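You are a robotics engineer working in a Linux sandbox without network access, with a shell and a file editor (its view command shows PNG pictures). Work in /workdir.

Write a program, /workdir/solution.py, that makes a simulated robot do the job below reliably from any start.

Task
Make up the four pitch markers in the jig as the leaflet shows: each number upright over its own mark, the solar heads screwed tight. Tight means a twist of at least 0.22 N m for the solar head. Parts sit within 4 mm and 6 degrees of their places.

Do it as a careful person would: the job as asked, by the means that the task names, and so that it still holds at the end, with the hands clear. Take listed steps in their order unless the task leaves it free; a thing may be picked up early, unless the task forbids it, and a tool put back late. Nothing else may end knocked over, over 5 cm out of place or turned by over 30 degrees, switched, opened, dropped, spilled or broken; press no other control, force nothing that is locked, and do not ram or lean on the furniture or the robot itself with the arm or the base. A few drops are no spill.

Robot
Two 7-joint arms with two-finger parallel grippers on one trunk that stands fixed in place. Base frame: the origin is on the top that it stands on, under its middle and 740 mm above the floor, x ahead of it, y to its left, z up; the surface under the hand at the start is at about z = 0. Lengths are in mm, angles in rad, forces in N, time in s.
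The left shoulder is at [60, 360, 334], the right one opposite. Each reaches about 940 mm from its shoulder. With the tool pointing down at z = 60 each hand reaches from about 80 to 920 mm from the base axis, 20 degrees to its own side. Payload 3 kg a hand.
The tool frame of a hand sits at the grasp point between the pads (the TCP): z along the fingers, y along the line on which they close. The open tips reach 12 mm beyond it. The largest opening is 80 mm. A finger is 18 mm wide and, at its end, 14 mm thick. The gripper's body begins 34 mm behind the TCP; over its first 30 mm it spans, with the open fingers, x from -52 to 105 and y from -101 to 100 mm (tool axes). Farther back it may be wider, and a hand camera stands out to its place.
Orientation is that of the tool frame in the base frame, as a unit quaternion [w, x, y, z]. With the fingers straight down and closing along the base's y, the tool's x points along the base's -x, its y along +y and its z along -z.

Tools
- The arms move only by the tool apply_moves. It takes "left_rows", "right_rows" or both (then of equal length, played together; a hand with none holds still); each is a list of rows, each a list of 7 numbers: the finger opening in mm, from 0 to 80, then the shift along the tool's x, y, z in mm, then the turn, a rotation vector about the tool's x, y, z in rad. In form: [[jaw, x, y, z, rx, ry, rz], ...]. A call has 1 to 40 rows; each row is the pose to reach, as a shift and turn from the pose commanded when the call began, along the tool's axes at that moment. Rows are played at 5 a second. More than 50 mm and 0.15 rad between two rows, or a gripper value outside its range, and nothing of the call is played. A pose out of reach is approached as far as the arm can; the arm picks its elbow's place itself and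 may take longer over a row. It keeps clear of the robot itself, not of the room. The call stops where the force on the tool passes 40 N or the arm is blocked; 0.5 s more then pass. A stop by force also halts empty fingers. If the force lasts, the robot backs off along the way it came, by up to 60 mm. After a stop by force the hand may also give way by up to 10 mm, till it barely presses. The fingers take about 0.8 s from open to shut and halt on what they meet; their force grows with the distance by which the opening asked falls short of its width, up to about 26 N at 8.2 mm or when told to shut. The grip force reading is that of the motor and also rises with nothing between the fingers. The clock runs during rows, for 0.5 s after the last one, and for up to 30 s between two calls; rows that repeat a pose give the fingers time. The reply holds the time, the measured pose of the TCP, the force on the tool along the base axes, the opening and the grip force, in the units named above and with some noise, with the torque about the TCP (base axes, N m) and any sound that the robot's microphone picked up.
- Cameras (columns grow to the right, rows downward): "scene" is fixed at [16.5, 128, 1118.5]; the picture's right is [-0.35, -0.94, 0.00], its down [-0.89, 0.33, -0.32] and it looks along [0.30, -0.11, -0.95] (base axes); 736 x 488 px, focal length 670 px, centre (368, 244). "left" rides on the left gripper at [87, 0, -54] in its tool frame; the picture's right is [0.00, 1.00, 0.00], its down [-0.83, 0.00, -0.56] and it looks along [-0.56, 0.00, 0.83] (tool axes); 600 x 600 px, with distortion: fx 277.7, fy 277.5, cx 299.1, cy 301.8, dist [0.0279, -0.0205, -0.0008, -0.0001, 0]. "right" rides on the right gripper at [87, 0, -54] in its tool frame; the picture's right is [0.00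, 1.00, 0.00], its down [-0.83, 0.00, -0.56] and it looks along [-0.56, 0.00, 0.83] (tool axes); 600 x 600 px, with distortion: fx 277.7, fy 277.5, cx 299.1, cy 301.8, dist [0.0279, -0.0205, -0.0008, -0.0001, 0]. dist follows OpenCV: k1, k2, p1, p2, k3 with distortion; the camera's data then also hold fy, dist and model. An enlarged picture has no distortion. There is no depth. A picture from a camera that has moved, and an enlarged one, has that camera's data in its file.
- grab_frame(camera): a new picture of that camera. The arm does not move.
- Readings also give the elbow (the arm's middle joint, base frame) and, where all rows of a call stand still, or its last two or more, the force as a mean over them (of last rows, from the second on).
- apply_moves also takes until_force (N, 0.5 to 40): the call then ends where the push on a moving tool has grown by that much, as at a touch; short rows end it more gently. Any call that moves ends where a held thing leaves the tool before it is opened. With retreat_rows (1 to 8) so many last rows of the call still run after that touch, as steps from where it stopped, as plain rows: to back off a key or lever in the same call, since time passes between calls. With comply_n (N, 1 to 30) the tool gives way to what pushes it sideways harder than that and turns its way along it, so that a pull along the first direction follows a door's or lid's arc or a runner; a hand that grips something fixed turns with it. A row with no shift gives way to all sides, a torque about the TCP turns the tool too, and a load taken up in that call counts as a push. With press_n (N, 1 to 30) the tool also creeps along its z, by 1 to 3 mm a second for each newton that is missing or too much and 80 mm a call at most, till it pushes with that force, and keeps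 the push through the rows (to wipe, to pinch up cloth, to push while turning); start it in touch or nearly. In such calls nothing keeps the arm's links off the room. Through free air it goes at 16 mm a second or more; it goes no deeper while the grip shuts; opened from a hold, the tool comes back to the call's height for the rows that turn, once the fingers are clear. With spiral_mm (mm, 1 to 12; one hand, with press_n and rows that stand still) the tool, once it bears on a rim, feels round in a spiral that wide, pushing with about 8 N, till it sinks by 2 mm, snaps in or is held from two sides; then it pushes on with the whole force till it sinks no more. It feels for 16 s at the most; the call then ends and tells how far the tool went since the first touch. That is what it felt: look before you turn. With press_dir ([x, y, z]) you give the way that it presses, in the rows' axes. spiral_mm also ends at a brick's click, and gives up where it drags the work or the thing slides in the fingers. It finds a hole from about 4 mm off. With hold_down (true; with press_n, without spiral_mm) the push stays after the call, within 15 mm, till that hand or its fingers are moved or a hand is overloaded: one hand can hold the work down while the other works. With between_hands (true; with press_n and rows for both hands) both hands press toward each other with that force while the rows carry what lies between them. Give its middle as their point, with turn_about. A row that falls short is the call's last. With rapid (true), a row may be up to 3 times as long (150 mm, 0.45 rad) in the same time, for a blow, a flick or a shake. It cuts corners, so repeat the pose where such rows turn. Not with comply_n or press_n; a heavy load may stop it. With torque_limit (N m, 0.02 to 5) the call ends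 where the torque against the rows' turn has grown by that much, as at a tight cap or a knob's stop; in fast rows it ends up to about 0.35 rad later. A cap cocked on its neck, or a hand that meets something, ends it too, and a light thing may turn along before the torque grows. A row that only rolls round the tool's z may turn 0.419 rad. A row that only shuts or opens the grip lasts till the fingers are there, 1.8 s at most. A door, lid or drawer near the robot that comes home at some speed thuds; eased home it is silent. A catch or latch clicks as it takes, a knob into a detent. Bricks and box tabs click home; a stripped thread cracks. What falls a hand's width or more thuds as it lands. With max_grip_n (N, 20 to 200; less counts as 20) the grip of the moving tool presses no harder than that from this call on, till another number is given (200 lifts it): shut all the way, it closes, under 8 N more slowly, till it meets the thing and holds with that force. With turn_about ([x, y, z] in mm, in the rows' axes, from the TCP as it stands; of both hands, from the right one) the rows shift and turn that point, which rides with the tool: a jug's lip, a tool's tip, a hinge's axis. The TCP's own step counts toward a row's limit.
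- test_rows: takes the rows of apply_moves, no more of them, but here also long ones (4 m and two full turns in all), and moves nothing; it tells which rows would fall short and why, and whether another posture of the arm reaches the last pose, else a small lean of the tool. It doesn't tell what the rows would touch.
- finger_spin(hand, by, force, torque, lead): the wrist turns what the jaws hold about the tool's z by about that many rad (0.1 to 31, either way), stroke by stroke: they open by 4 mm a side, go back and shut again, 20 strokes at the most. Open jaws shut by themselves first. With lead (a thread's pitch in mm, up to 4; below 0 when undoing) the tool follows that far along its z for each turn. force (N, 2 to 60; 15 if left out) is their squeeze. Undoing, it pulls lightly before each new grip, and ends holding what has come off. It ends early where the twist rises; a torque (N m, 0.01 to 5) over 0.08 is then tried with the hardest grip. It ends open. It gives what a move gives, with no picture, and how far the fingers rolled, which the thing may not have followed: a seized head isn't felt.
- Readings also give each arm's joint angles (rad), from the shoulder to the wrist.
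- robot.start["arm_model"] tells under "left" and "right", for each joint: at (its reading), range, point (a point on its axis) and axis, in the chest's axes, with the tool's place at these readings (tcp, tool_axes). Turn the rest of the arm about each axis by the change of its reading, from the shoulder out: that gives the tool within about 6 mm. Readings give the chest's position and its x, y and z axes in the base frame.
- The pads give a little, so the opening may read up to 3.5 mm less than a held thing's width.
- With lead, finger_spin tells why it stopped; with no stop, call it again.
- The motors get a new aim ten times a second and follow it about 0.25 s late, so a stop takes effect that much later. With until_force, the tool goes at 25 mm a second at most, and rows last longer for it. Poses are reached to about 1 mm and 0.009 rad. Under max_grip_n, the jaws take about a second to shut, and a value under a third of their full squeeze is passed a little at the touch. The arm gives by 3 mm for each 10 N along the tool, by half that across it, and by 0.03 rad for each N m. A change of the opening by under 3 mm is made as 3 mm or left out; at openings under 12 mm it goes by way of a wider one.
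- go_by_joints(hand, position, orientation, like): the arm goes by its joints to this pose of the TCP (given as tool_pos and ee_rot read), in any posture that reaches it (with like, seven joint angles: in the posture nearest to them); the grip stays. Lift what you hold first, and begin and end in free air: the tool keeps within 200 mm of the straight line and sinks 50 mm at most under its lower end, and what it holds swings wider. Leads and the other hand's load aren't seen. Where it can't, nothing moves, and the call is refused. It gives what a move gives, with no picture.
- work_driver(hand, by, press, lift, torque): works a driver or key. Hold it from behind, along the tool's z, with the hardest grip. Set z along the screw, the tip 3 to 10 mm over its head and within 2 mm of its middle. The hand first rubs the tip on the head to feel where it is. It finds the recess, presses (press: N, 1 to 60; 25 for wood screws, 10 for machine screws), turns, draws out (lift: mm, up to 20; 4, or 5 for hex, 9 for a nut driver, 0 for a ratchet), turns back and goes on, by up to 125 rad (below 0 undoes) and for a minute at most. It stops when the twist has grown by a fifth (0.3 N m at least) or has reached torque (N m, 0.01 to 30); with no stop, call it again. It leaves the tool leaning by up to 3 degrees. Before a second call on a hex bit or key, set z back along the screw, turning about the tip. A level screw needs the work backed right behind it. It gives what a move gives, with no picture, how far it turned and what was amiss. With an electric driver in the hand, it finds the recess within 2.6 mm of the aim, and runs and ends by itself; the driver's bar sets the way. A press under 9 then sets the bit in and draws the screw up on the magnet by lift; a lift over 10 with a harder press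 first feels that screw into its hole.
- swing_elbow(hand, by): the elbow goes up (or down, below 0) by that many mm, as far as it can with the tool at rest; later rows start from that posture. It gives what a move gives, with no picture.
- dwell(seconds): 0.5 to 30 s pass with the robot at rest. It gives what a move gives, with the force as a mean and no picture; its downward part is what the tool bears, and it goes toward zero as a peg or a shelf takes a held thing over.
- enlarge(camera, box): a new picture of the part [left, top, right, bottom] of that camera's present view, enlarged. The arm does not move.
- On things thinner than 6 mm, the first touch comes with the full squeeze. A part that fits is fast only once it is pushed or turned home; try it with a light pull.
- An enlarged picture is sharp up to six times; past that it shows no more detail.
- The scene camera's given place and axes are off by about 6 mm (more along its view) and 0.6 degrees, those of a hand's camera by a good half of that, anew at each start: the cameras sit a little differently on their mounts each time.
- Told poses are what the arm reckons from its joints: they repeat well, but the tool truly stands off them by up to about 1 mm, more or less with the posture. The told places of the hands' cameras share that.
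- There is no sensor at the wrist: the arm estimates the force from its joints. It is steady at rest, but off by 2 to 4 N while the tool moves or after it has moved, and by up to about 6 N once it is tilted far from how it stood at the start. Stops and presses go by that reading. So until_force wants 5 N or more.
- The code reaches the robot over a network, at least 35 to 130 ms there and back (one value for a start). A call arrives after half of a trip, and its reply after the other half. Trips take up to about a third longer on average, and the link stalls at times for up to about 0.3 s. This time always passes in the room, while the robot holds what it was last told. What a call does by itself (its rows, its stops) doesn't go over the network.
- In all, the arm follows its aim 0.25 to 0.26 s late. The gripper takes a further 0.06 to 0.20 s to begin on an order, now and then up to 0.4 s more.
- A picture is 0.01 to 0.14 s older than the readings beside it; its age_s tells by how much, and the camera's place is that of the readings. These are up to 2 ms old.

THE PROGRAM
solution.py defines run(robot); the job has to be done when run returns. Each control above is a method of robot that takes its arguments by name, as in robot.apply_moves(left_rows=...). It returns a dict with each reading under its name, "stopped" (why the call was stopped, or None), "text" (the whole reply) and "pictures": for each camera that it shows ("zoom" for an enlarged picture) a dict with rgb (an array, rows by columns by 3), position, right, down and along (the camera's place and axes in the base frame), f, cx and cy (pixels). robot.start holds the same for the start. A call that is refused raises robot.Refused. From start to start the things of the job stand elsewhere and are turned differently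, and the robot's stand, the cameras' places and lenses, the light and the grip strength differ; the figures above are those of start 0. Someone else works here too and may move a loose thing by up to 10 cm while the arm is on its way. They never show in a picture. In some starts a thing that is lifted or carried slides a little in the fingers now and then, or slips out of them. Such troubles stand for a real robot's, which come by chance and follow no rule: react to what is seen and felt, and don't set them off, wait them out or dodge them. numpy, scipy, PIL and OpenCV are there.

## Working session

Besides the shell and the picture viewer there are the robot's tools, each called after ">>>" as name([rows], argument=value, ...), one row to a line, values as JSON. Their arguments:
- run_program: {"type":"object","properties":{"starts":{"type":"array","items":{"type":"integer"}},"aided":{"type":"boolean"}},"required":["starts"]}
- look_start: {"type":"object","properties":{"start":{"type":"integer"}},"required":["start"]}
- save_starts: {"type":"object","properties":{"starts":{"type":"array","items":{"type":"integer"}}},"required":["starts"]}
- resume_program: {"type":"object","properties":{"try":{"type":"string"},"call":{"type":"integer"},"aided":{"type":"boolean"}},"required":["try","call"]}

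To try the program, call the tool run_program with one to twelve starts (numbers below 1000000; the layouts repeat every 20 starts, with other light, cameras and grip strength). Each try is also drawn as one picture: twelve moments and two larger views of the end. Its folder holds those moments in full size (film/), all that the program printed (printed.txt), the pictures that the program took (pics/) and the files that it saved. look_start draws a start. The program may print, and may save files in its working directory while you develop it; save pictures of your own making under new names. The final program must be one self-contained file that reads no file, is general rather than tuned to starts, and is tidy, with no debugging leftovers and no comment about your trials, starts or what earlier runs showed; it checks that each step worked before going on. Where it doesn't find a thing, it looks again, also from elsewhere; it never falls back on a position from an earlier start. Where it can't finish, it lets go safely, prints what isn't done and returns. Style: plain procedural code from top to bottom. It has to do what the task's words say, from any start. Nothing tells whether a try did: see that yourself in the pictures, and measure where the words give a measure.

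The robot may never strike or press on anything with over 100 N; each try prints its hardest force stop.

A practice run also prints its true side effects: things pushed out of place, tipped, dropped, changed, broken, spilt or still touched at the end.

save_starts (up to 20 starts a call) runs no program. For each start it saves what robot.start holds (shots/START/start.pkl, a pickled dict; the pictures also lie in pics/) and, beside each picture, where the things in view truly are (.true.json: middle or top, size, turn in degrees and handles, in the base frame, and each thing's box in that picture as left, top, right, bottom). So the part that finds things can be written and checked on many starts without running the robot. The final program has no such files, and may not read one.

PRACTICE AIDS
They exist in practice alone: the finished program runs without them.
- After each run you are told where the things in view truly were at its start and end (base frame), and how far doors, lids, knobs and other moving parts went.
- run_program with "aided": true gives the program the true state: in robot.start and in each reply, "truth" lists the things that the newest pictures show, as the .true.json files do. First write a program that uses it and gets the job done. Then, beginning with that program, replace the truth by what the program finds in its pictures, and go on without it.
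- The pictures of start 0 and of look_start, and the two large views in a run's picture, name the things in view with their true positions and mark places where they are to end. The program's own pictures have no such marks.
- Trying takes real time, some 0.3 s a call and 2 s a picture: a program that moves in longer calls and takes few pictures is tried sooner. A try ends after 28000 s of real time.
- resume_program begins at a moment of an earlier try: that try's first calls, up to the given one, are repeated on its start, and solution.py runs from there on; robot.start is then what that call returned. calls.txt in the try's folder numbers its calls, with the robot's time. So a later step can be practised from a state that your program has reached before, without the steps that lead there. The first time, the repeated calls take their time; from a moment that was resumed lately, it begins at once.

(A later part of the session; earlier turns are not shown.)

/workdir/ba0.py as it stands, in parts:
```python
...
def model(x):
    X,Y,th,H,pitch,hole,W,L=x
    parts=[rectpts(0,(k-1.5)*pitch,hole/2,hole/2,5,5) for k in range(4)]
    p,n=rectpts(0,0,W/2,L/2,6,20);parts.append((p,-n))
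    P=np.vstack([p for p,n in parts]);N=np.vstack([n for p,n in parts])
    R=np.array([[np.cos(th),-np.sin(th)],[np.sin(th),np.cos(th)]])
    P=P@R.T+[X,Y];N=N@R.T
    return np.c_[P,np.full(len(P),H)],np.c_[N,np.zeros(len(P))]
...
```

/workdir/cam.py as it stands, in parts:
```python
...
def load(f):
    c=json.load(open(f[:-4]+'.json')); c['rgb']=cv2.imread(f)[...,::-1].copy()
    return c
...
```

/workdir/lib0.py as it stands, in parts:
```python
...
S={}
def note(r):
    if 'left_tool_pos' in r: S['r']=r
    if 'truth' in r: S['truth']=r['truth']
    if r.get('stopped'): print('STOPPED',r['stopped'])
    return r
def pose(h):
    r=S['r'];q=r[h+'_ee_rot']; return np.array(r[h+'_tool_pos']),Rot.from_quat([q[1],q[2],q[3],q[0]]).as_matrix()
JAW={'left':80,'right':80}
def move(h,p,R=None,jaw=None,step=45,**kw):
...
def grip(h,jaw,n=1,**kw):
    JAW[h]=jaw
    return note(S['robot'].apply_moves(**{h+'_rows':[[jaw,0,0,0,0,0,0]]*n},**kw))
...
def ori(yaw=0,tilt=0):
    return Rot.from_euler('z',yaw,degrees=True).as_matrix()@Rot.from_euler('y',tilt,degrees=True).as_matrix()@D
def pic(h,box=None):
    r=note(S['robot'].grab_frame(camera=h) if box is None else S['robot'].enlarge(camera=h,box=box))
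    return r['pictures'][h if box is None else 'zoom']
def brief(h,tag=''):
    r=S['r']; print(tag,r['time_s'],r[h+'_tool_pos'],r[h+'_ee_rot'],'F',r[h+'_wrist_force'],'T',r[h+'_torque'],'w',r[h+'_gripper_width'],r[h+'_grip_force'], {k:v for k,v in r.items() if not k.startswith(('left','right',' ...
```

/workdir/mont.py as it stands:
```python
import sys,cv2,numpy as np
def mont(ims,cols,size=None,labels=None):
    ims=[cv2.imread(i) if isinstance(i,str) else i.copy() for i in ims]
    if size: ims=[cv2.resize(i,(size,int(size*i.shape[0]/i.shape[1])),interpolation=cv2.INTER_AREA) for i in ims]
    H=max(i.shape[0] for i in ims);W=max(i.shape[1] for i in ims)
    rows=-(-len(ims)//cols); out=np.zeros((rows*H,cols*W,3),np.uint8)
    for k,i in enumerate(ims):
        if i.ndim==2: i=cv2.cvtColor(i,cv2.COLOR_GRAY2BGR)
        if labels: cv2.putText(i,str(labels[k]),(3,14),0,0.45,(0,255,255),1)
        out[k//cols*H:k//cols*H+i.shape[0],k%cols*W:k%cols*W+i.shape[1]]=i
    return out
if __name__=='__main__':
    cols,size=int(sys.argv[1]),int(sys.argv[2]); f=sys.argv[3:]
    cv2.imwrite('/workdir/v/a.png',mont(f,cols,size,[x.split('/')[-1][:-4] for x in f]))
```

>>> run_program(starts=[0], aided=true)

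```text
start 0: the program ran to its end; ended at 97 s after 76 calls; force stops 0; side effects: none; picture: runs/004_start0/film.png
truly, at the start (base frame, mm): marker stake middle [377.0, 381.0, 28.0], turned -53.0 degrees; green number sleeve middle [532.0, 0.0, 25.0], turned 60.0 degrees; marker lens middle [323.0, -391.0, 14.0], turned -91.0 degrees; marker stake middle [407.0, 341.0, 28.0], turned -53.0 degrees; blue number sleeve middle [293.0, -103.0, 25.0], turned -79.0 degrees; marker lens middle [468.0, -73.0, 14.0], turned 126.0 degrees; marker stake middle [437.0, 301.0, 28.0], turned -53.0 degrees; red number sleeve middle [322.0, -519.0, 25.0], turned 80.0 degrees; marker lens middle [229.0, -315.0, 14.0], turned -81.0 degrees; marker stake middle [468.0, 261.0, 28.0], turned -53.0 degrees; yellow number sleeve middle [155.0, 221.0, 25.0], turned -131.0 degrees; marker lens middle [573.0, -239.0, 14.0], turned 72.0 degrees; solar head middle [276.0, -199.0, 9.0], turned 90.0 degrees; solar head middle [452.0, -211.0, 9.0], turned -128.0 degrees; solar head middle [428.0, -326.0, 9.0], turned 99.0 degrees; solar head middle [514.0, -392.0, 9.0], turned 24.0 degrees
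truly, at the end (base frame, mm): green number sleeve middle [532.0, 0.0, 25.0], turned 60.0 degrees; marker lens middle [323.0, -391.0, 14.0], turned -91.0 degrees; marker stake middle [407.0, 341.0, 28.0], turned -53.0 degrees; blue number sleeve middle [375.0, 25.0, 80.0], turned -80.0 degrees; marker lens middle [468.0, -73.0, 14.0], turned 126.0 degrees; marker stake middle [374.0, 25.0, 73.0], turned -90.0 degrees; red number sleeve middle [322.0, -519.0, 25.0], turned 80.0 degrees; marker lens middle [229.0, -315.0, 14.0], turned -81.0 degrees; marker stake middle [468.0, 261.0, 28.0], turned -53.0 degrees; yellow number sleeve middle [155.0, 221.0, 25.0], turned -131.0 degrees; marker lens middle [573.0, -239.0, 14.0], turned 72.0 degrees; solar head middle [240.0, -144.0, 9.0], turned 88.0 degrees; solar head middle [452.0, -211.0, 9.0], turned -128.0 degrees; solar head middle [428.0, -326.0, 9.0], turned 99.0 degrees; solar head middle [514.0, -392.0, 9.0], turned 24.0 degrees; stake cradle middle [422.0, 320.0, 14.0], turned -53.0 degrees
nged by as much as was asked; the commanded pose now lies on the row's line, as far along as the tool got"}
   true {'name': 'solar head', 'centre': [240.0, -144.0, 9.0], 'size': [54.0, 54.0, 18.0], 'yaw': 88.0, 'tilt': 0, 'foot_top_z': [0.0, 18.0]}
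STOPPED the jaws are shut, and hold nothing
time_s: 90.4
left_tool_pos: [400.1, 399.7, 301.1]
left_ee_rot: [0.002, -0.001, 1.0, 0.001]
left_wrist_force: [-0.7, -0.2, 1.0]
left_mean force: [-0.54, -0.3, 1.02]
left_torque: [-0.12, -0.02, -0.14]
left_gripper_width: 39.6
left_grip_force: 0.1
left_joint angles: [-0.752, -0.745, 0.611, 2.723, 0.449, 1.107, -0.485]
left_elbow: [-28.0, 213.0, 612.0]
right_tool_pos: [375.1, 25.6, 156.2]
right_ee_rot: [-0.002, 0.0, 1.0, -0.003]
right_wrist_force: [1.1, -0.4, -0.4]
right_mean force: [1.13, -0.37, -0.27]
right_torque: [-0.11, 0.1, -0.07]
right_gripper_width: 0.0
right_grip_force: 20.6
right_joint angles: [-0.86, -0.822, 1.733, 2.316, 1.037, 0.995, 0.192]
right_elbow: [-34.8, -124.8, 539.0]
chest position: [-0.1, 0.1, 334.0]
chest axes: [[1.0, 0.0, 0.0], [0.0, 1.0, 0.0], [0.0, 0.0, 1.0]]
fingers rolled: 0.0
strokes: 0
stopped: the jaws are shut, and hold nothing
   true {'name': 'solar head', 'centre': [240.0, -144.0, 9.0], 'size': [54.0, 54.0, 18.0], 'yaw': 88.0, 'tilt': 0, 'foot_top_z': [0.0, 18.0]}
STOPPED the jaws are shut, and hold nothing
time_s: 92.7
left_tool_pos: [400.0, 399.7, 301.1]
left_ee_rot: [0.002, -0.001, 1.0, 0.002]
left_wrist_force: [-0.6, -0.2, 0.8]
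left_mean force: [-0.55, -0.33, 1.0]
left_torque: [-0.1, -0.01, -0.17]
left_gripper_width: 39.6
left_grip_force: 0.0
left_joint angles: [-0.752, -0.745, 0.611, 2.723, 0.449, 1.107, -0.485]
left_elbow: [-28.0, 213.0, 612.0]
right_tool_pos: [375.1, 25.6, 156.2]
right_ee_rot: [-0.002, 0.0, 1.0, -0.003]
right_wrist_force: [1.2, -0.4, -0.4]
right_mean force: [1.16, -0.34, -0.3]
right_torque: [-0.1, 0.11, -0.09]
right_gripper_width: 0.0
right_grip_force: 20.7
right_joint angles: [-0.86, -0.822, 1.733, 2.316, 1.037, 0.995, 0.192]
right_elbow: [-34.8, -124.8, 539.0]
chest position: [-0.1, 0.1, 334.0]
chest axes: [[1.0, 0.0, 0.0], [0.0, 1.0, 0.0], [0.0, 0.0, 1.0]]
fingers rolled: 0.0
strokes: 0
stopped: the jaws are shut, and hold nothing
   true {'name': 'solar head', 'centre': [240.0, -144.0, 9.0], 'size': [54.0, 54.0, 18.0], 'yaw': 88.0, 'tilt': 0, 'foot_top_z': [0.0, 18.0]}
   true {'name': 'solar head', 'centre': [240.0, -144.0, 9.0], 'size': [54.0, 54.0, 18.0], 'yaw': 88.0, 'tilt': 0, 'foot_top_z': [0.0, 18.0]}
```

```bash
cd /workdir; d=$(ls -d runs/* | tail -1); grep -v -E "^(chest|left_j|right_j|left_el|right_el)" $d/printed.txt | cut -c1-250 | head -70; python3 mont.py 5 300 $(ls $d/pics/*.png | grep -v 000_)
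```

```text
 4.7 [452.9, 312.5, 98.1] [-0.339, -0.294, 0.886, -0.112] F [-2.2, 0.4, 0.5] T [0.0, -0.31, 0.2] w 36.4 0.0 {}
 7.8 [453.7, 313.0, 28.3] [-0.339, -0.298, 0.885, -0.114] F [0.1, -1.9, 2.1] T [0.21, -0.22, 0.15] w 36.4 0.1 {}
grip 9.0 [453.7, 313.1, 28.2] [-0.341, -0.298, 0.884, -0.117] F [-0.1, 0.2, 2.0] T [0.0, -0.29, 0.3] w 15.7 26.6 {}
   true {'name': 'marker stake', 'centre': [438.0, 301.0, 28.0], 'size': [38.0, 38.0, 142.0], 'yaw': -53.0, 'tilt': 90, 'foot_top_z': [9.0, 47.0]}
 11.4 [453.4, 312.4, 197.3] [-0.34, -0.297, 0.885, -0.114] F [-0.6, -1.3, -1.4] T [0.07, -0.14, 0.05] w 15.7 26.0 {}
   true {'name': 'marker stake', 'centre': [437.0, 300.0, 197.0], 'size': [38.0, 38.0, 142.0], 'yaw': -53.0, 'tilt': 90, 'foot_top_z': [178.0, 217.0]}
 14.7 [372.2, 26.0, 189.9] [0.406, 0.006, 0.914, 0.0] F [1.1, 0.3, 0.6] T [0.05, 0.24, 0.02] w 15.7 26.2 {}
 15.8 [375.0, 25.0, 150.8] [0.407, -0.002, 0.913, -0.001] F [1.8, -1.6, 1.4] T [0.0, 0.43, 0.22] w 15.7 25.9 {}
   true {'name': 'marker stake', 'centre': [376.0, 25.0, 130.0], 'size': [38.0, 38.0, 142.0], 'yaw': -89.0, 'tilt': 0, 'foot_top_z': [59.0, 201.0]}
time_s: 18.9
left_tool_pos: [373.8, 25.7, 98.3]
left_ee_rot: [0.406, -0.003, 0.914, -0.003]
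left_wrist_force: [0.4, -1.6, 1.6]
left_torque: [-0.25, 0.22, 0.02]
left_gripper_width: 15.7
left_grip_force: 25.4
left hand out of reach, approached as far as the arm can: row 12 (row 12: the arm would meet the robot's body; short by 6.0 mm and 0.0 rad)
right_tool_pos: [400.0, -399.8, 299.7]
right_ee_rot: [0.001, -0.001, 1.0, 0.0]
right_wrist_force: [-0.8, 0.7, -0.6]
right_torque: [-0.26, 0.07, -0.11]
right_gripper_width: 80.0
right_grip_force: 0.0
left joints allow a turn about the tool's z of: [1.571, 0.0]
   true {'name': 'marker stake', 'centre': [375.0, 26.0, 77.0], 'size': [38.0, 38.0, 142.0], 'yaw': -90.0, 'tilt': 0, 'foot_top_z': [6.0, 149.0]}
   true {'name': 'marker stake', 'centre': [374.0, 25.0, 73.0], 'size': [38.0, 38.0, 142.0], 'yaw': -90.0, 'tilt': 0, 'foot_top_z': [2.0, 144.0]}
grip 34.5 [293.8, -102.1, 45.5] [0.001, 0.0, 1.0, -0.003] F [-0.3, 0.0, 0.1] T [-0.24, -0.07, -0.13] w 42.6 25.9 {}
 40.2 [374.6, 26.0, 199.9] [-0.003, 0.0, 1.0, -0.003] F [-0.4, 0.4, -0.6] T [-0.32, -0.14, 0.04] w 42.6 25.9 {}
   true {'name': 'blue number sleeve', 'centre': [374.0, 25.0, 179.0], 'size': [44.0, 44.0, 50.0], 'yaw': -79.0, 'tilt': 0, 'foot_top_z': [154.0, 205.0]}
down 44.6 [374.7, 26.1, 111.9] [0.002, 0.0, 1.0, 0.0] F [0.3, -1.0, -0.6] T [-0.21, 0.1, 0.07] w 42.6 26.3 {}
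   true {'name': 'blue number sleeve', 'centre': [374.0, 26.0, 91.0], 'size': [44.0, 44.0, 50.0], 'yaw': -79.0, 'tilt': 0, 'foot_top_z': [66.0, 116.0]}
   true {'name': 'blue number sleeve', 'centre': [375.0, 24.0, 80.0], 'size': [44.0, 44.0, 50.0], 'yaw': -80.0, 'tilt': 0, 'foot_top_z': [55.0, 105.0]}
grip 56.4 [323.2, -390.9, 183.9] [0.001, 0.003, 1.0, -0.003] F [0.4, 0.0, -0.6] T [-0.14, -0.02, 0.11] w 0.0 20.5 {}
 64.4 [373.8, 25.3, 170.3] [-0.002, 0.004, 1.0, 0.004] F [0.6, 0.7, -0.5] T [-0.2, 0.09, 0.07] w 0.0 20.1 {}
   true {'name': 'marker lens', 'centre': [468.0, -73.0, 14.0], 'size': [40.0, 40.0, 28.0], 'yaw': 126.0, 'tilt': 0, 'foot_top_z': [0.0, 28.0]}
STOPPED stopped in row 5 (right hand): the force on the tool changed by as much as was asked; the commanded pose now lies on the row's line, as far along as the tool got
down 66.2 [373.9, 25.4, 156.7] [-0.002, 0.004, 1.0, 0.003] F [0.4, 0.0, -1.3] T [-0.21, 0.09, -0.04] w 0.0 20.4 {'stopped': "stopped in row 5 (right hand): the force on the tool changed by as much as was asked; the commanded pose now lies on the row'
   true {'name': 'marker lens', 'centre': [468.0, -73.0, 14.0], 'size': [40.0, 40.0, 28.0], 'yaw': 126.0, 'tilt': 0, 'foot_top_z': [0.0, 28.0]}
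   true {'name': 'marker lens', 'centre': [468.0, -73.0, 14.0], 'size': [40.0, 40.0, 28.0], 'yaw': 126.0, 'tilt': 0, 'foot_top_z': [0.0, 28.0]}
grip 80.2 [275.8, -199.2, 14.2] [-0.001, 0.003, 1.0, 0.0] F [-0.5, 0.6, 0.0] T [-0.23, -0.05, 0.11] w 0.0 20.5 {}
 86.5 [374.3, 25.3, 165.0] [0.0, 0.0, 1.0, 0.002] F [1.4, 0.0, -0.7] T [-0.09, 0.05, -0.05] w 0.0 20.5 {}
   true {'name': 'solar head', 'centre': [240.0, -144.0, 9.0], 'size': [54.0, 54.0, 18.0], 'yaw': 88.0, 'tilt': 0, 'foot_top_z': [0.0, 18.0]}
STOPPED stopped in row 4 (right hand): the force on the tool changed by as much as was asked; the commanded pose now lies on the row's line, as far along as the tool got
down 88.2 [375.1, 25.5, 156.2] [-0.002, 0.0, 1.0, -0.004] F [1.1, -0.5, 0.1] T [-0.12, 0.11, -0.08] w 0.0 20.6 {'stopped': "stopped in row 4 (right hand): the force on the tool changed by as much as was asked; the commanded pose now lies on the row's
   true {'name': 'solar head', 'centre': [240.0, -144.0, 9.0], 'size': [54.0, 54.0, 18.0], 'yaw': 88.0, 'tilt': 0, 'foot_top_z': [0.0, 18.0]}
STOPPED the jaws are shut, and hold nothing
time_s: 90.4
left_tool_pos: [400.1, 399.7, 301.1]
left_ee_rot: [0.002, -0.001, 1.0, 0.001]
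left_wrist_force: [-0.7, -0.2, 1.0]
left_mean force: [-0.54, -0.3, 1.02]
left_torque: [-0.12, -0.02, -0.14]
left_gripper_width: 39.6
left_grip_force: 0.1
right_tool_pos: [375.1, 25.6, 156.2]
right_ee_rot: [-0.002, 0.0, 1.0, -0.003]
right_wrist_force: [1.1, -0.4, -0.4]
right_mean force: [1.13, -0.37, -0.27]
right_torque: [-0.11, 0.1, -0.07]
right_gripper_width: 0.0
right_grip_force: 20.6
fingers rolled: 0.0
strokes: 0
stopped: the jaws are shut, and hold nothing
   true {'name': 'solar head', 'centre': [240.0, -144.0, 9.0], 'size': [54.0, 54.0, 18.0], 'yaw': 88.0, 'tilt': 0, 'foot_top_z': [0.0, 18.0]}
STOPPED the jaws are shut, and hold nothing
time_s: 92.7
left_tool_pos: [400.0, 399.7, 301.1]
left_ee_rot: [0.002, -0.001, 1.0, 0.002]
left_wrist_force: [-0.6, -0.2, 0.8]
```

View /workdir/v/a.png

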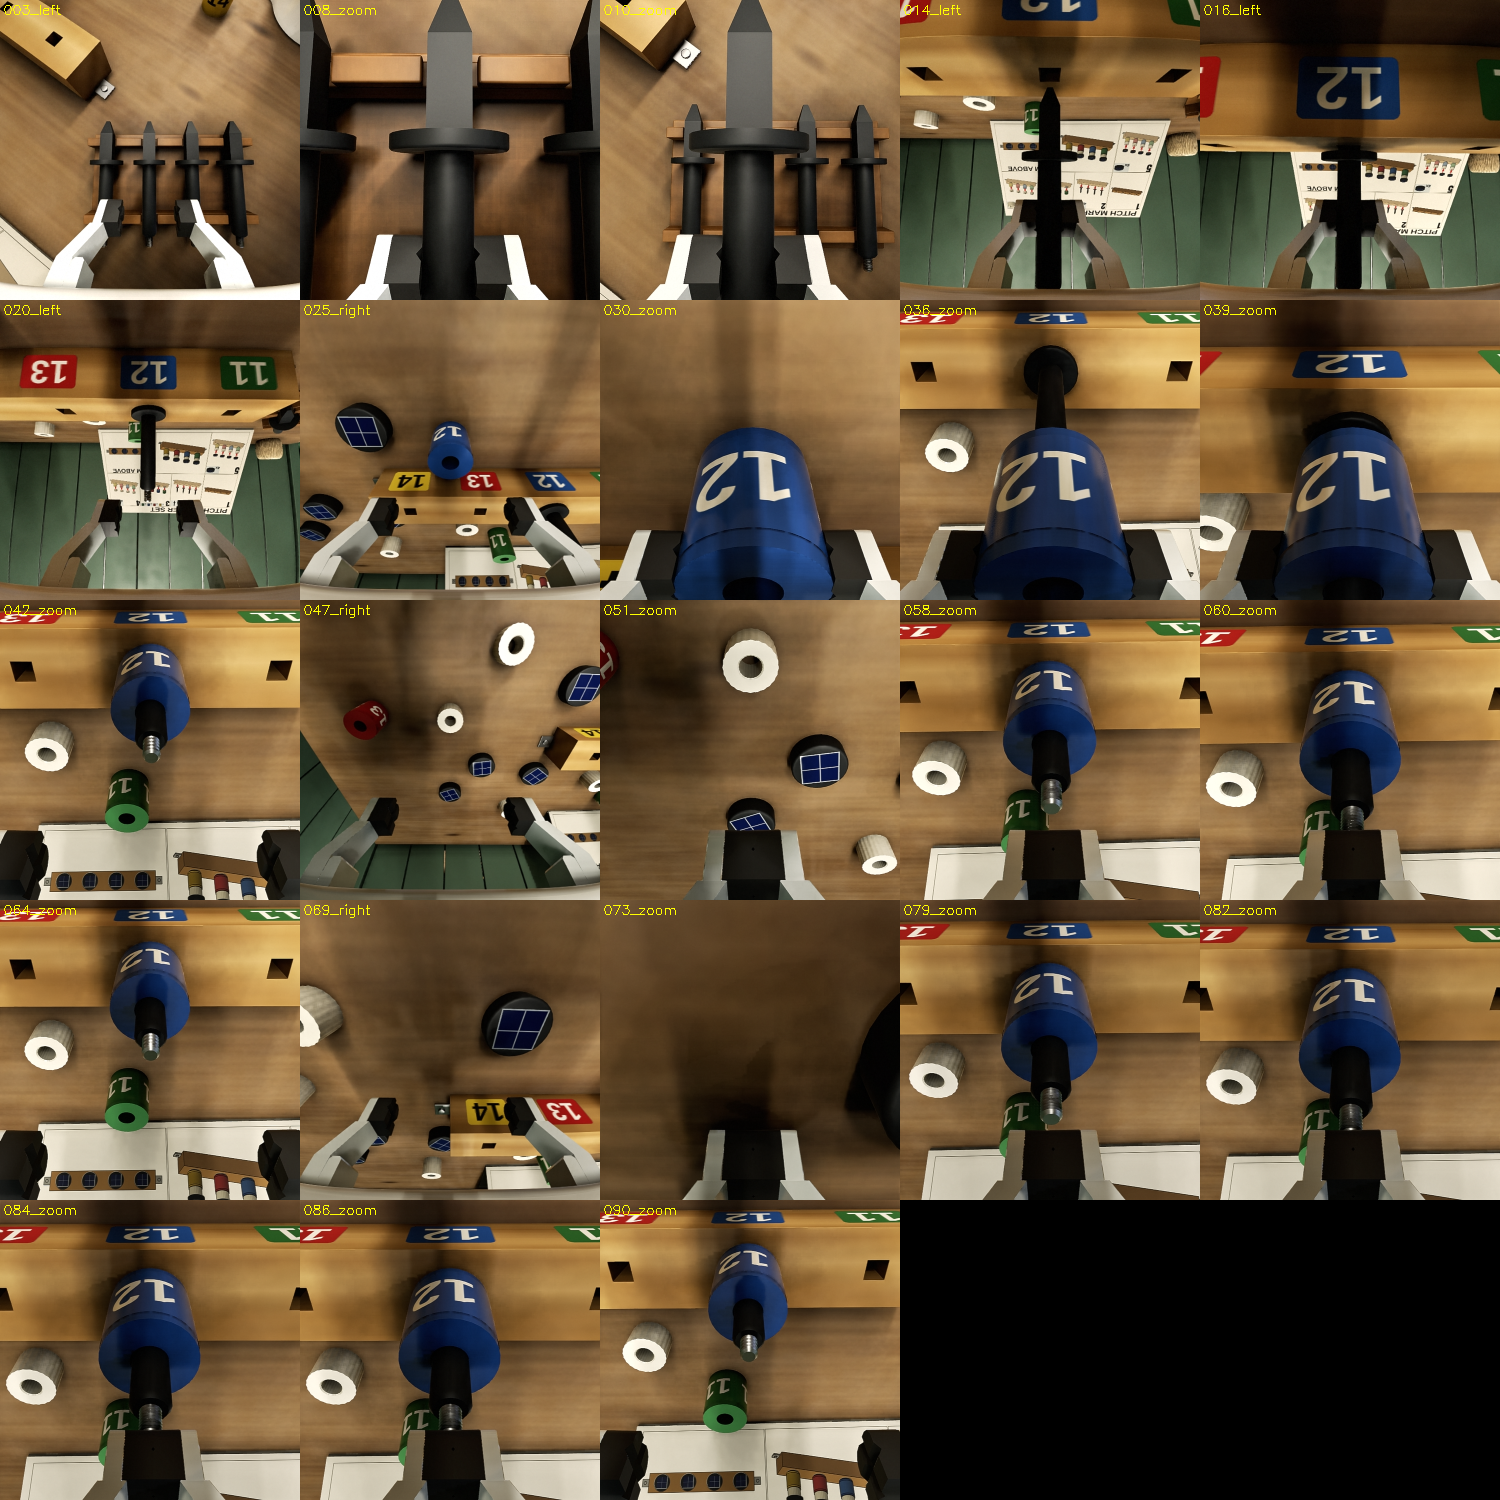

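```bash
cd /workdir; cat > map.py <<'E'
import json,pickle,numpy as np,cv2
im=np.full((900,1400,3),255,np.uint8)
def px(p): return int(700-p[1]),int(800-p[0])
col={'stake':(0,0,0),'sleeve':(0,160,0),'lens':(0,140,255),'head':(255,0,0),'leaflet':(0,0,255)}
for b in (360,-360):
    for r in (80,275,795): cv2.circle(im,px((60,b)),r,(180,180,180))
cv2.circle(im,px((0,0)),55,(180,180,180))
gaps=[]
for i in range(20):
    T={}
    for c in ['scene','left','right']:
        for t in json.load(open(f'shots/{i}/pics/000_{c}.true.json'))['things']: T[(t['name'],tuple(t['centre']))]=t
    for t in T.values():
        c=col[t['name'].split()[-1]];cv2.circle(im,px(t['centre']),4,c,-1);cv2.putText(im,str(i),px(t['centre']),0,0.35,c)
    P=np.array([t['centre'][:2] for t in T.values() if 'stake' not in t['name']]);d=np.linalg.norm(P[:,None]-P,axis=2)+np.eye(len(P))*1e3;gaps.append(round(d.min()))
print(gaps)
cv2.imwrite('v/a.png',im)
E
python3 map.py
cat > kin.py <<'E'
def forward(model,q):
    R,t=np.eye(3),np.array([0,0,334.]);pts=[];axes=[]
    for a,p,d in zip(np.array(model['axis']),np.array(model['point']),np.array(q)-model['at']):
        pts.append(R@p+t);axes.append(R@a)
        S_=cv2.Rodrigues(a/np.linalg.norm(a)*d)[0]
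        t=t+R@(p-S_@p);R=R@S_
    return R@model['tcp']+t,R@np.array(model['tool_axes']).T,np.array(pts),np.array(axes)
def inverse(model,p,R,q0,free=(0,1,3,4,5,6)):
    q=np.array(q0,float);lo,hi=np.array(model['range']).T;free=list(free)
    for i in range(60):
        p1,R1,pts,ax=forward(model,q)
        e=np.r_[(p-p1)/300,cv2.Rodrigues(R@R1.T)[0].ravel()]
        if abs(e).max()<1e-3: return q
        J=np.r_[np.cross(ax,p1-pts).T/300,ax.T][:,free]
        d=np.linalg.solve(J.T@J+1e-3*np.eye(len(free)),J.T@e);q[free]+=d*min(1,0.4/abs(d).max());q=np.clip(q,lo,hi)
E
cat lib0.py kin.py > solution.py; cat >> solution.py <<'E'
import time
def tr(name,near):
    t=[t for t in S['truth'] if name in t['name']]
    t=min(t,key=lambda t:np.linalg.norm(np.array(t['centre'])-near)); print('   true',t['name'],t['centre'],t['yaw'],t['tilt']); return t
def zoom(h): return pic(h,[150,260,450,560])
def gbj(h,p,R,q7=-0.8):
    m=S['robot'].start['arm_model'][h]
    q=inverse(m,np.array(p,float),R,[0,0,0,2.2,0,1,q7])
    if q is None: print('no ik');return
    x,y,z,w=Rot.from_matrix(R).as_quat(); t=time.time()
    try: r=note(S['robot'].go_by_joints(hand=h,position=[float(v) for v in p],orientation=[w,x,y,z],like=q.tolist()))
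    except S['robot'].Refused as e: print('refused',e);return
    print(q.round(2),r[h+'_joint angles'],round(time.time()-t,1));brief(h)
def test(h,p,R):
    p0,R0=pose(h)
    d=R0.T@(np.array(p)-p0); w=Rot.from_matrix(R0.T@R).as_rotvec()
    r=S['robot'].test_rows(**{h+'_rows':[[JAW[h],*map(float,d),*map(float,w)]]}); print('TEST',p,{k:v for k,v in r.items() if k not in('truth','pictures','text')})
def run(robot):
    S['robot']=robot; note(robot.start)
    gbj('right',[323,-391,250],ori(0)); test('right',[323,-391,18],ori(0)); test('right',[323,-391,18],ori(0,10)); test('right',[229,-315,18],ori(15,30));test('right',[229,-315,18],ori(15,40))
    gbj('right',[400,-400,300],ori(0))
    a=np.array([np.cos(np.radians(37)),np.sin(np.radians(37)),0])
    g=np.array([437.4,300.7,28])+20*a
    R=ori(37,42)
    gbj('left',g+[0,0,150],R)
    move('left',g+[0,0,70],R,jaw=36)
    move('left',g,R,step=15); move('left',g,R); brief('left')
    grip('left',0); brief('left','grip')
    move('left',g+[0,0,170],R,step=25)
    R=ori(180,-48); hole=np.array([374.3,-19.3+45,50.5])
    gbj('left',hole+[0,0,140],R,-2.5)
    move('left',hole+[0,0,100],R); brief('left'); pic('left'); tr('stake',hole)
    r=move('left',hole+[0,0,37],R,step=5,until_force=8); brief('left'); pic('left'); tr('stake',hole)
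    grip('left',40)
    move('left',pose('left')[0]-R[:,2]*70,R); pic('left'); tr('stake',hole)
    move('left',pose('left')[0]+[0,0,80],R)
    gbj('left',[400,400,300],ori(0))
    R=ori(0)
    for name,p,gz,z0,z1 in (('blue',[293,-103],46,200,112),('lens',[468,-73],18,170,120),('head',[452,-211],14,165,150)):
        grip('right',75)
        if name=='lens': R=ori(180)
        else: R=ori(0)
        gbj('right',[*p,250],R,-2.5 if name=='lens' else 0)
        pic('right'); p=tr(name,[*p,0])['centre'][:2]
        move('right',[*p,gz+60],R); pic('right'); p=tr(name,[*p,0])['centre'][:2]
        move('right',[*p,gz,],R,step=20);move('right',[*p,gz],R); grip('right',0); brief('right','grip'); zoom('right')
        move('right',[*p,230],R); R=ori(0); gbj('right',[*hole[:2],230],R)
        move('right',[*hole[:2],z0],R); move('right',[*hole[:2],z0],R); brief('right'); zoom('right'); tr(name,hole+[0,0,150])
        r=move('right',[*hole[:2],z1],R,step=5,until_force=8); brief('right','down'); zoom('right'); tr(name,hole+[0,0,100])
        if name=='head':
            for k in range(2):
                r=note(robot.finger_spin(hand='right',by=31,lead=1.25,torque=0.3)); brief('right'); zoom('right'); tr(name,hole+[0,0,100])
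        grip('right',70); move('right',[*hole[:2],200],R); pic('right'); tr(name,hole+[0,0,100])
        move('right',[*hole[:2],250],R)
E
cat > last.sh <<'E'
d=$(ls -d runs/* | tail -1); cut -c1-${1:-250} $d/printed.txt | head -${2:-80}; python3 mont.py 6 250 $(ls $d/pics/*.png | grep -v 000_)
E
```

```text
[97, 73, 90, 77, 82, 63, 83, 75, 94, 83, 87, 72, 80, 93, 76, 87, 73, 84, 69, 89]
```

View /workdir/v/a.png

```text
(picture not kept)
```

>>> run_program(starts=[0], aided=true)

```text
start 0: the program ran to its end; ended at 196 s after 86 calls; force stops 0; side effects: none; picture: runs/005_start0/film.png
truly, at the start (base frame, mm): marker stake middle [377.0, 381.0, 28.0], turned -53.0 degrees; green number sleeve middle [532.0, 0.0, 25.0], turned 60.0 degrees; marker lens middle [323.0, -391.0, 14.0], turned -91.0 degrees; marker stake middle [407.0, 341.0, 28.0], turned -53.0 degrees; blue number sleeve middle [293.0, -103.0, 25.0], turned -79.0 degrees; marker lens middle [468.0, -73.0, 14.0], turned 126.0 degrees; marker stake middle [437.0, 301.0, 28.0], turned -53.0 degrees; red number sleeve middle [322.0, -519.0, 25.0], turned 80.0 degrees; marker lens middle [229.0, -315.0, 14.0], turned -81.0 degrees; marker stake middle [468.0, 261.0, 28.0], turned -53.0 degrees; yellow number sleeve middle [155.0, 221.0, 25.0], turned -131.0 degrees; marker lens middle [573.0, -239.0, 14.0], turned 72.0 degrees; solar head middle [276.0, -199.0, 9.0], turned 90.0 degrees; solar head middle [452.0, -211.0, 9.0], turned -128.0 degrees; solar head middle [428.0, -326.0, 9.0], turned 99.0 degrees; solar head middle [514.0, -392.0, 9.0], turned 24.0 degrees
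truly, at the end (base frame, mm): marker stake middle [377.0, 381.0, 28.0], turned -53.0 degrees; green number sleeve middle [532.0, 0.0, 25.0], turned 60.0 degrees; marker stake middle [407.0, 341.0, 28.0], turned -53.0 degrees; blue number sleeve middle [374.0, 25.0, 80.0], turned -81.0 degrees; marker lens middle [374.0, 25.0, 119.0], turned -55.0 degrees; marker stake middle [374.0, 25.0, 73.0], turned 86.0 degrees; red number sleeve middle [322.0, -519.0, 25.0], turned 80.0 degrees; marker lens middle [229.0, -315.0, 14.0], turned -81.0 degrees; marker stake middle [468.0, 261.0, 28.0], turned -53.0 degrees; yellow number sleeve middle [155.0, 221.0, 25.0], turned -131.0 degrees; marker lens middle [573.0, -239.0, 14.0], turned 72.0 degrees; solar head middle [276.0, -199.0, 9.0], turned 90.0 degrees; solar head middle [374.0, 25.0, 142.0], turned -145.0 degrees; solar head middle [428.0, -326.0, 9.0], turned 99.0 degrees; solar head middle [514.0, -392.0, 9.0], turned 24.0 degrees; stake cradle middle [422.0, 320.0, 14.0], turned -53.0 degrees
] [0.0, -0.003, 1.0, -0.002] F [-0.3, 0.1, 0.5] T [-0.19, -0.06, 0.01] w 39.5 25.4 {}
 79.8 [374.9, 24.8, 169.4] [0.0, 0.001, 1.0, 0.002] F [0.4, 0.7, -0.6] T [-0.24, 0.02, 0.08] w 39.5 26.1 {}
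   true marker lens [374.0, 24.0, 165.0] -54.0 0
STOPPED stopped in row 10 (right hand): the force on the tool changed by as much as was asked; the commanded pose now lies on the row's line, as far along as the tool got
down 82.9 [374.4, 26.3, 123.3] [-0.001, 0.001, 1.0, -0.002] F [0.8, -0.2, 0.7] T [-0.17, -0.03, 0.03] w 39.5 26.2 {'stopped': "stopped in row 10 (right hand): the force on the tool changed by as much as was asked; the commanded pose now lies on the row's line, as far along as the tool got", 'stopped in row 10 (right hand)': "the force on the tool changed by as much as was asked; the commanded pose now lies on the row's line, as far along as the tool got"}
   true marker lens [374.0, 26.0, 119.0] -54.0 0
   true marker lens [374.0, 26.0, 119.0] -54.0 0
[ 0.36 -0.27  0.    2.6  -0.    0.81  0.36] [0.407, -0.269, -0.045, 2.595, -0.014, 0.815, 0.377] 1.0
 89.5 [452.5, -211.2, 250.5] [0.0, 0.002, 1.0, 0.001] F [-0.7, -0.1, -0.5] T [-0.14, 0.04, -0.11] w 75.5 0.0 {}
   true solar head [452.0, -211.0, 9.0] -128.0 0
   true solar head [452.0, -211.0, 9.0] -128.0 0
grip 95.7 [451.9, -210.9, 13.9] [-0.003, -0.002, 1.0, -0.001] F [0.1, -0.5, -0.2] T [-0.18, 0.0, -0.02] w 53.0 25.4 {}
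[ 0.89 -0.01  0.    2.37 -0.    0.78  0.89] [0.763, -0.007, 0.124, 2.365, 0.0, 0.78, 0.885] 2.5
 100.0 [375.1, 25.7, 229.5] [0.001, -0.001, 1.0, 0.0] F [0.4, -0.4, -0.5] T [0.03, 0.05, 0.07] w 53.0 25.8 {}
 103.1 [374.6, 26.1, 164.6] [0.0, 0.0, 1.0, 0.001] F [-0.5, 0.1, -0.4] T [-0.11, -0.05, 0.11] w 53.0 25.9 {}
   true solar head [375.0, 26.0, 160.0] -128.0 0
down 104.5 [374.2, 25.4, 150.4] [-0.001, 0.0, 1.0, 0.0] F [-0.3, -0.4, 1.5] T [-0.16, 0.02, 0.08] w 53.0 26.4 {}
   true solar head [374.0, 25.0, 146.0] -128.0 0
 166.6 [374.5, 26.1, 146.8] [0.001, 0.428, 0.904, -0.001] F [0.8, 0.1, -0.2] T [-0.18, 0.08, -0.12] w 68.1 0.1 {'fingers rolled': 16.581, 'strokes': 6}
   true solar head [374.0, 25.0, 142.0] 11.0 0
STOPPED the twist at the wrist rose to the torque asked for
 191.8 [375.1, 26.0, 145.7] [-0.002, -0.2, 0.98, 0.002] F [0.6, -0.5, -0.4] T [-0.1, -0.1, -0.02] w 67.9 0.1 {'stopped': 'the twist at the wrist rose to the torque asked for', 'fingers rolled': 2.478, 'strokes': 3}
   true solar head [374.0, 25.0, 142.0] -145.0 0
   true solar head [374.0, 25.0, 142.0] -145.0 0
```

```bash
cd /workdir; sh last.sh 420 28
```

```text
[-0.12 -0.87  0.    3.03 -0.    0.98 -0.12] [-0.113, -0.873, -0.003, 3.028, -0.007, 0.986, -0.11] 1.5
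 2.7 [322.8, -391.3, 250.3] [0.0, 0.0, 1.0, -0.002] F [0.0, 0.6, -0.2] T [-0.24, 0.13, -0.03] w 80.0 0.0 {}
TEST [323, -391, 18] {'stopped': None, 'right hand would fall short': "row 1 (row 1: the arm would meet the robot's body; short by 167.0 mm and 0.0 rad; another posture of the arm reaches the last pose)"}
TEST [323, -391, 18] {'stopped': None, 'every row is in reach': ''}
TEST [229, -315, 18] {'stopped': None, 'right hand would fall short': "row 1 (row 1: the arm would meet the robot's body; short by 157.0 mm and 0.349 rad; another posture of the arm reaches the last pose)"}
TEST [229, -315, 18] {'stopped': None, 'every row is in reach': ''}
[-0.12 -0.62  0.    2.74 -0.    1.02 -0.12] [-0.11, -0.614, -0.003, 2.74, -0.007, 1.018, -0.11] 0.7
 4.5 [400.3, -399.6, 300.1] [-0.002, 0.0, 1.0, -0.002] F [-0.4, 0.1, -0.4] T [-0.29, 0.05, -0.02] w 80.0 0.1 {}
[-0.06  0.16  0.    2.3   0.39  1.34  0.37] [-0.086, 0.157, 0.03, 2.304, 0.387, 1.34, 0.372] 1.2
 6.7 [453.1, 312.9, 178.2] [-0.34, -0.296, 0.885, -0.114] F [1.0, -0.1, 0.6] T [0.07, -0.06, 0.3] w 80.0 0.0 {}
 10.8 [453.6, 313.0, 27.7] [-0.341, -0.296, 0.885, -0.113] F [-0.7, 0.4, -0.1] T [-0.14, -0.3, 0.38] w 36.4 0.0 {}
grip 12.8 [453.6, 313.1, 27.7] [-0.341, -0.296, 0.885, -0.113] F [-0.8, 0.5, -0.2] T [-0.2, -0.3, 0.38] w 15.9 25.8 {}
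[ 0.62  0.34  0.    2.03  0.45  1.52 -2.72] [0.585, 0.339, 0.042, 2.028, 0.44, 1.51, -2.71] 5.3
 20.4 [374.3, 25.7, 190.2] [0.0, 0.914, 0.0, -0.407] F [0.1, 0.3, 0.8] T [-0.1, -0.2, -0.12] w 15.9 25.8 {}
 21.4 [374.1, 26.1, 150.4] [0.0, 0.914, 0.001, -0.406] F [-0.3, 0.6, 1.7] T [-0.2, -0.49, 0.14] w 15.9 26.2 {}
   true marker stake [374.0, 26.0, 130.0] 91.0 0
STOPPED stopped in row 13 (left hand): the force on the tool changed by as much as was asked; the commanded pose now lies on the row's line, as far along as the tool got
 25.0 [374.2, 25.3, 93.3] [0.0, 0.914, 0.001, -0.407] F [-1.4, 0.6, 3.0] T [-0.24, -0.56, 0.14] w 15.9 26.1 {'stopped': "stopped in row 13 (left hand): the force on the tool changed by as much as was asked; the commanded pose now lies on the row's line, as far along as the tool got", 'stopped in row 13 (left hand)': "the force on the tool changed by as much as was asked; the commanded pose now lies on the row's line,
   true marker stake [374.0, 25.0, 73.0] 91.0 0
   true marker stake [374.0, 25.0, 73.0] 91.0 0
[-0.12 -0.62  0.    2.74 -0.    1.02 -0.12] [-0.117, -0.62, 0.0, 2.747, 0.002, 1.011, -0.113] 2.5
 33.4 [399.7, 399.8, 299.9] [0.003, -0.002, 1.0, 0.0] F [0.7, 1.1, 1.7] T [-0.18, -0.05, -0.01] w 39.8 0.0 {}
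[ 0.83 -0.51  0.    2.81  0.    0.84  0.83] [0.826, -0.511, 0.009, 2.808, 0.003, 0.848, 0.833] 1.4
 36.8 [292.9, -103.1, 249.3] [0.0, 0.0, 1.0, -0.002] F [0.9, -0.6, 0.0] T [-0.05, 0.05, -0.02] w 75.0 0.0 {}
   true blue number sleeve [293.0, -103.0, 25.0] -79.0 0
   true blue number sleeve [293.0, -103.0, 25.0] -79.0 0
grip 43.1 [292.6, -103.0, 46.2] [-0.003, 0.0, 1.0, 0.001] F [1.0, -0.2, 0.0] T [-0.18, 0.19, -0.08] w 42.6 26.3 {}
[ 0.89 -0.01  0.    2.37 -0.    0.78  0.89] [0.812, -0.007, 0.077, 2.365, -0.002, 0.782, 0.888] 2.1
```

```bash
cd /workdir; grep -n spin runs/005_start0/calls.txt; cat lib0.py kin.py > solution.py; cat >> solution.py <<'E'
def tr(name,near):
    t=[t for t in S['truth'] if name in t['name']]
    return min(t,key=lambda t:np.linalg.norm(np.array(t['centre'])-near))
def show(tag):
    r=S['r'];t=tr('head',[374,25,142]);print(tag,round(np.degrees(r['right_joint angles'][6]),1),t['yaw'],tr('lens',[374,25,142])['yaw'],tr('sleeve',[374,25,142])['yaw'],tr('stake',[374,25,142])['yaw'],r['right_torque'][2],r['right_wrist_force'][2],r['right_gripper_width'],r['right_grip_force'],(r['stopped'] or '')[:30],[(k,r[k]) for k in r if 'sound' in k or 'hear' in k])
def run(robot):
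    S['robot']=robot; note(robot.start)
    pic('right')
    note(robot.apply_moves(right_rows=[[68,0,0,0,0,0,-0.4*k] for k in range(1,10)]));show('back')
    for k in range(3):
        note(robot.apply_moves(right_rows=[[68,0,0,0,0,0,0.05]]));show('free')
    grip('right',0);show('grip')
    for k in range(6):
        note(robot.apply_moves(right_rows=[[0,0,0,0,0,0,0.35]]));show('t')
    for k in range(36):
        note(robot.apply_moves(right_rows=[[0,0,0,0,0,0,0.06]]));show('s')
    print(tr('head',[374,25,142]))
E
```

```text
79:79 166.6 s finger_spin
81:81 191.8 s finger_spin
```

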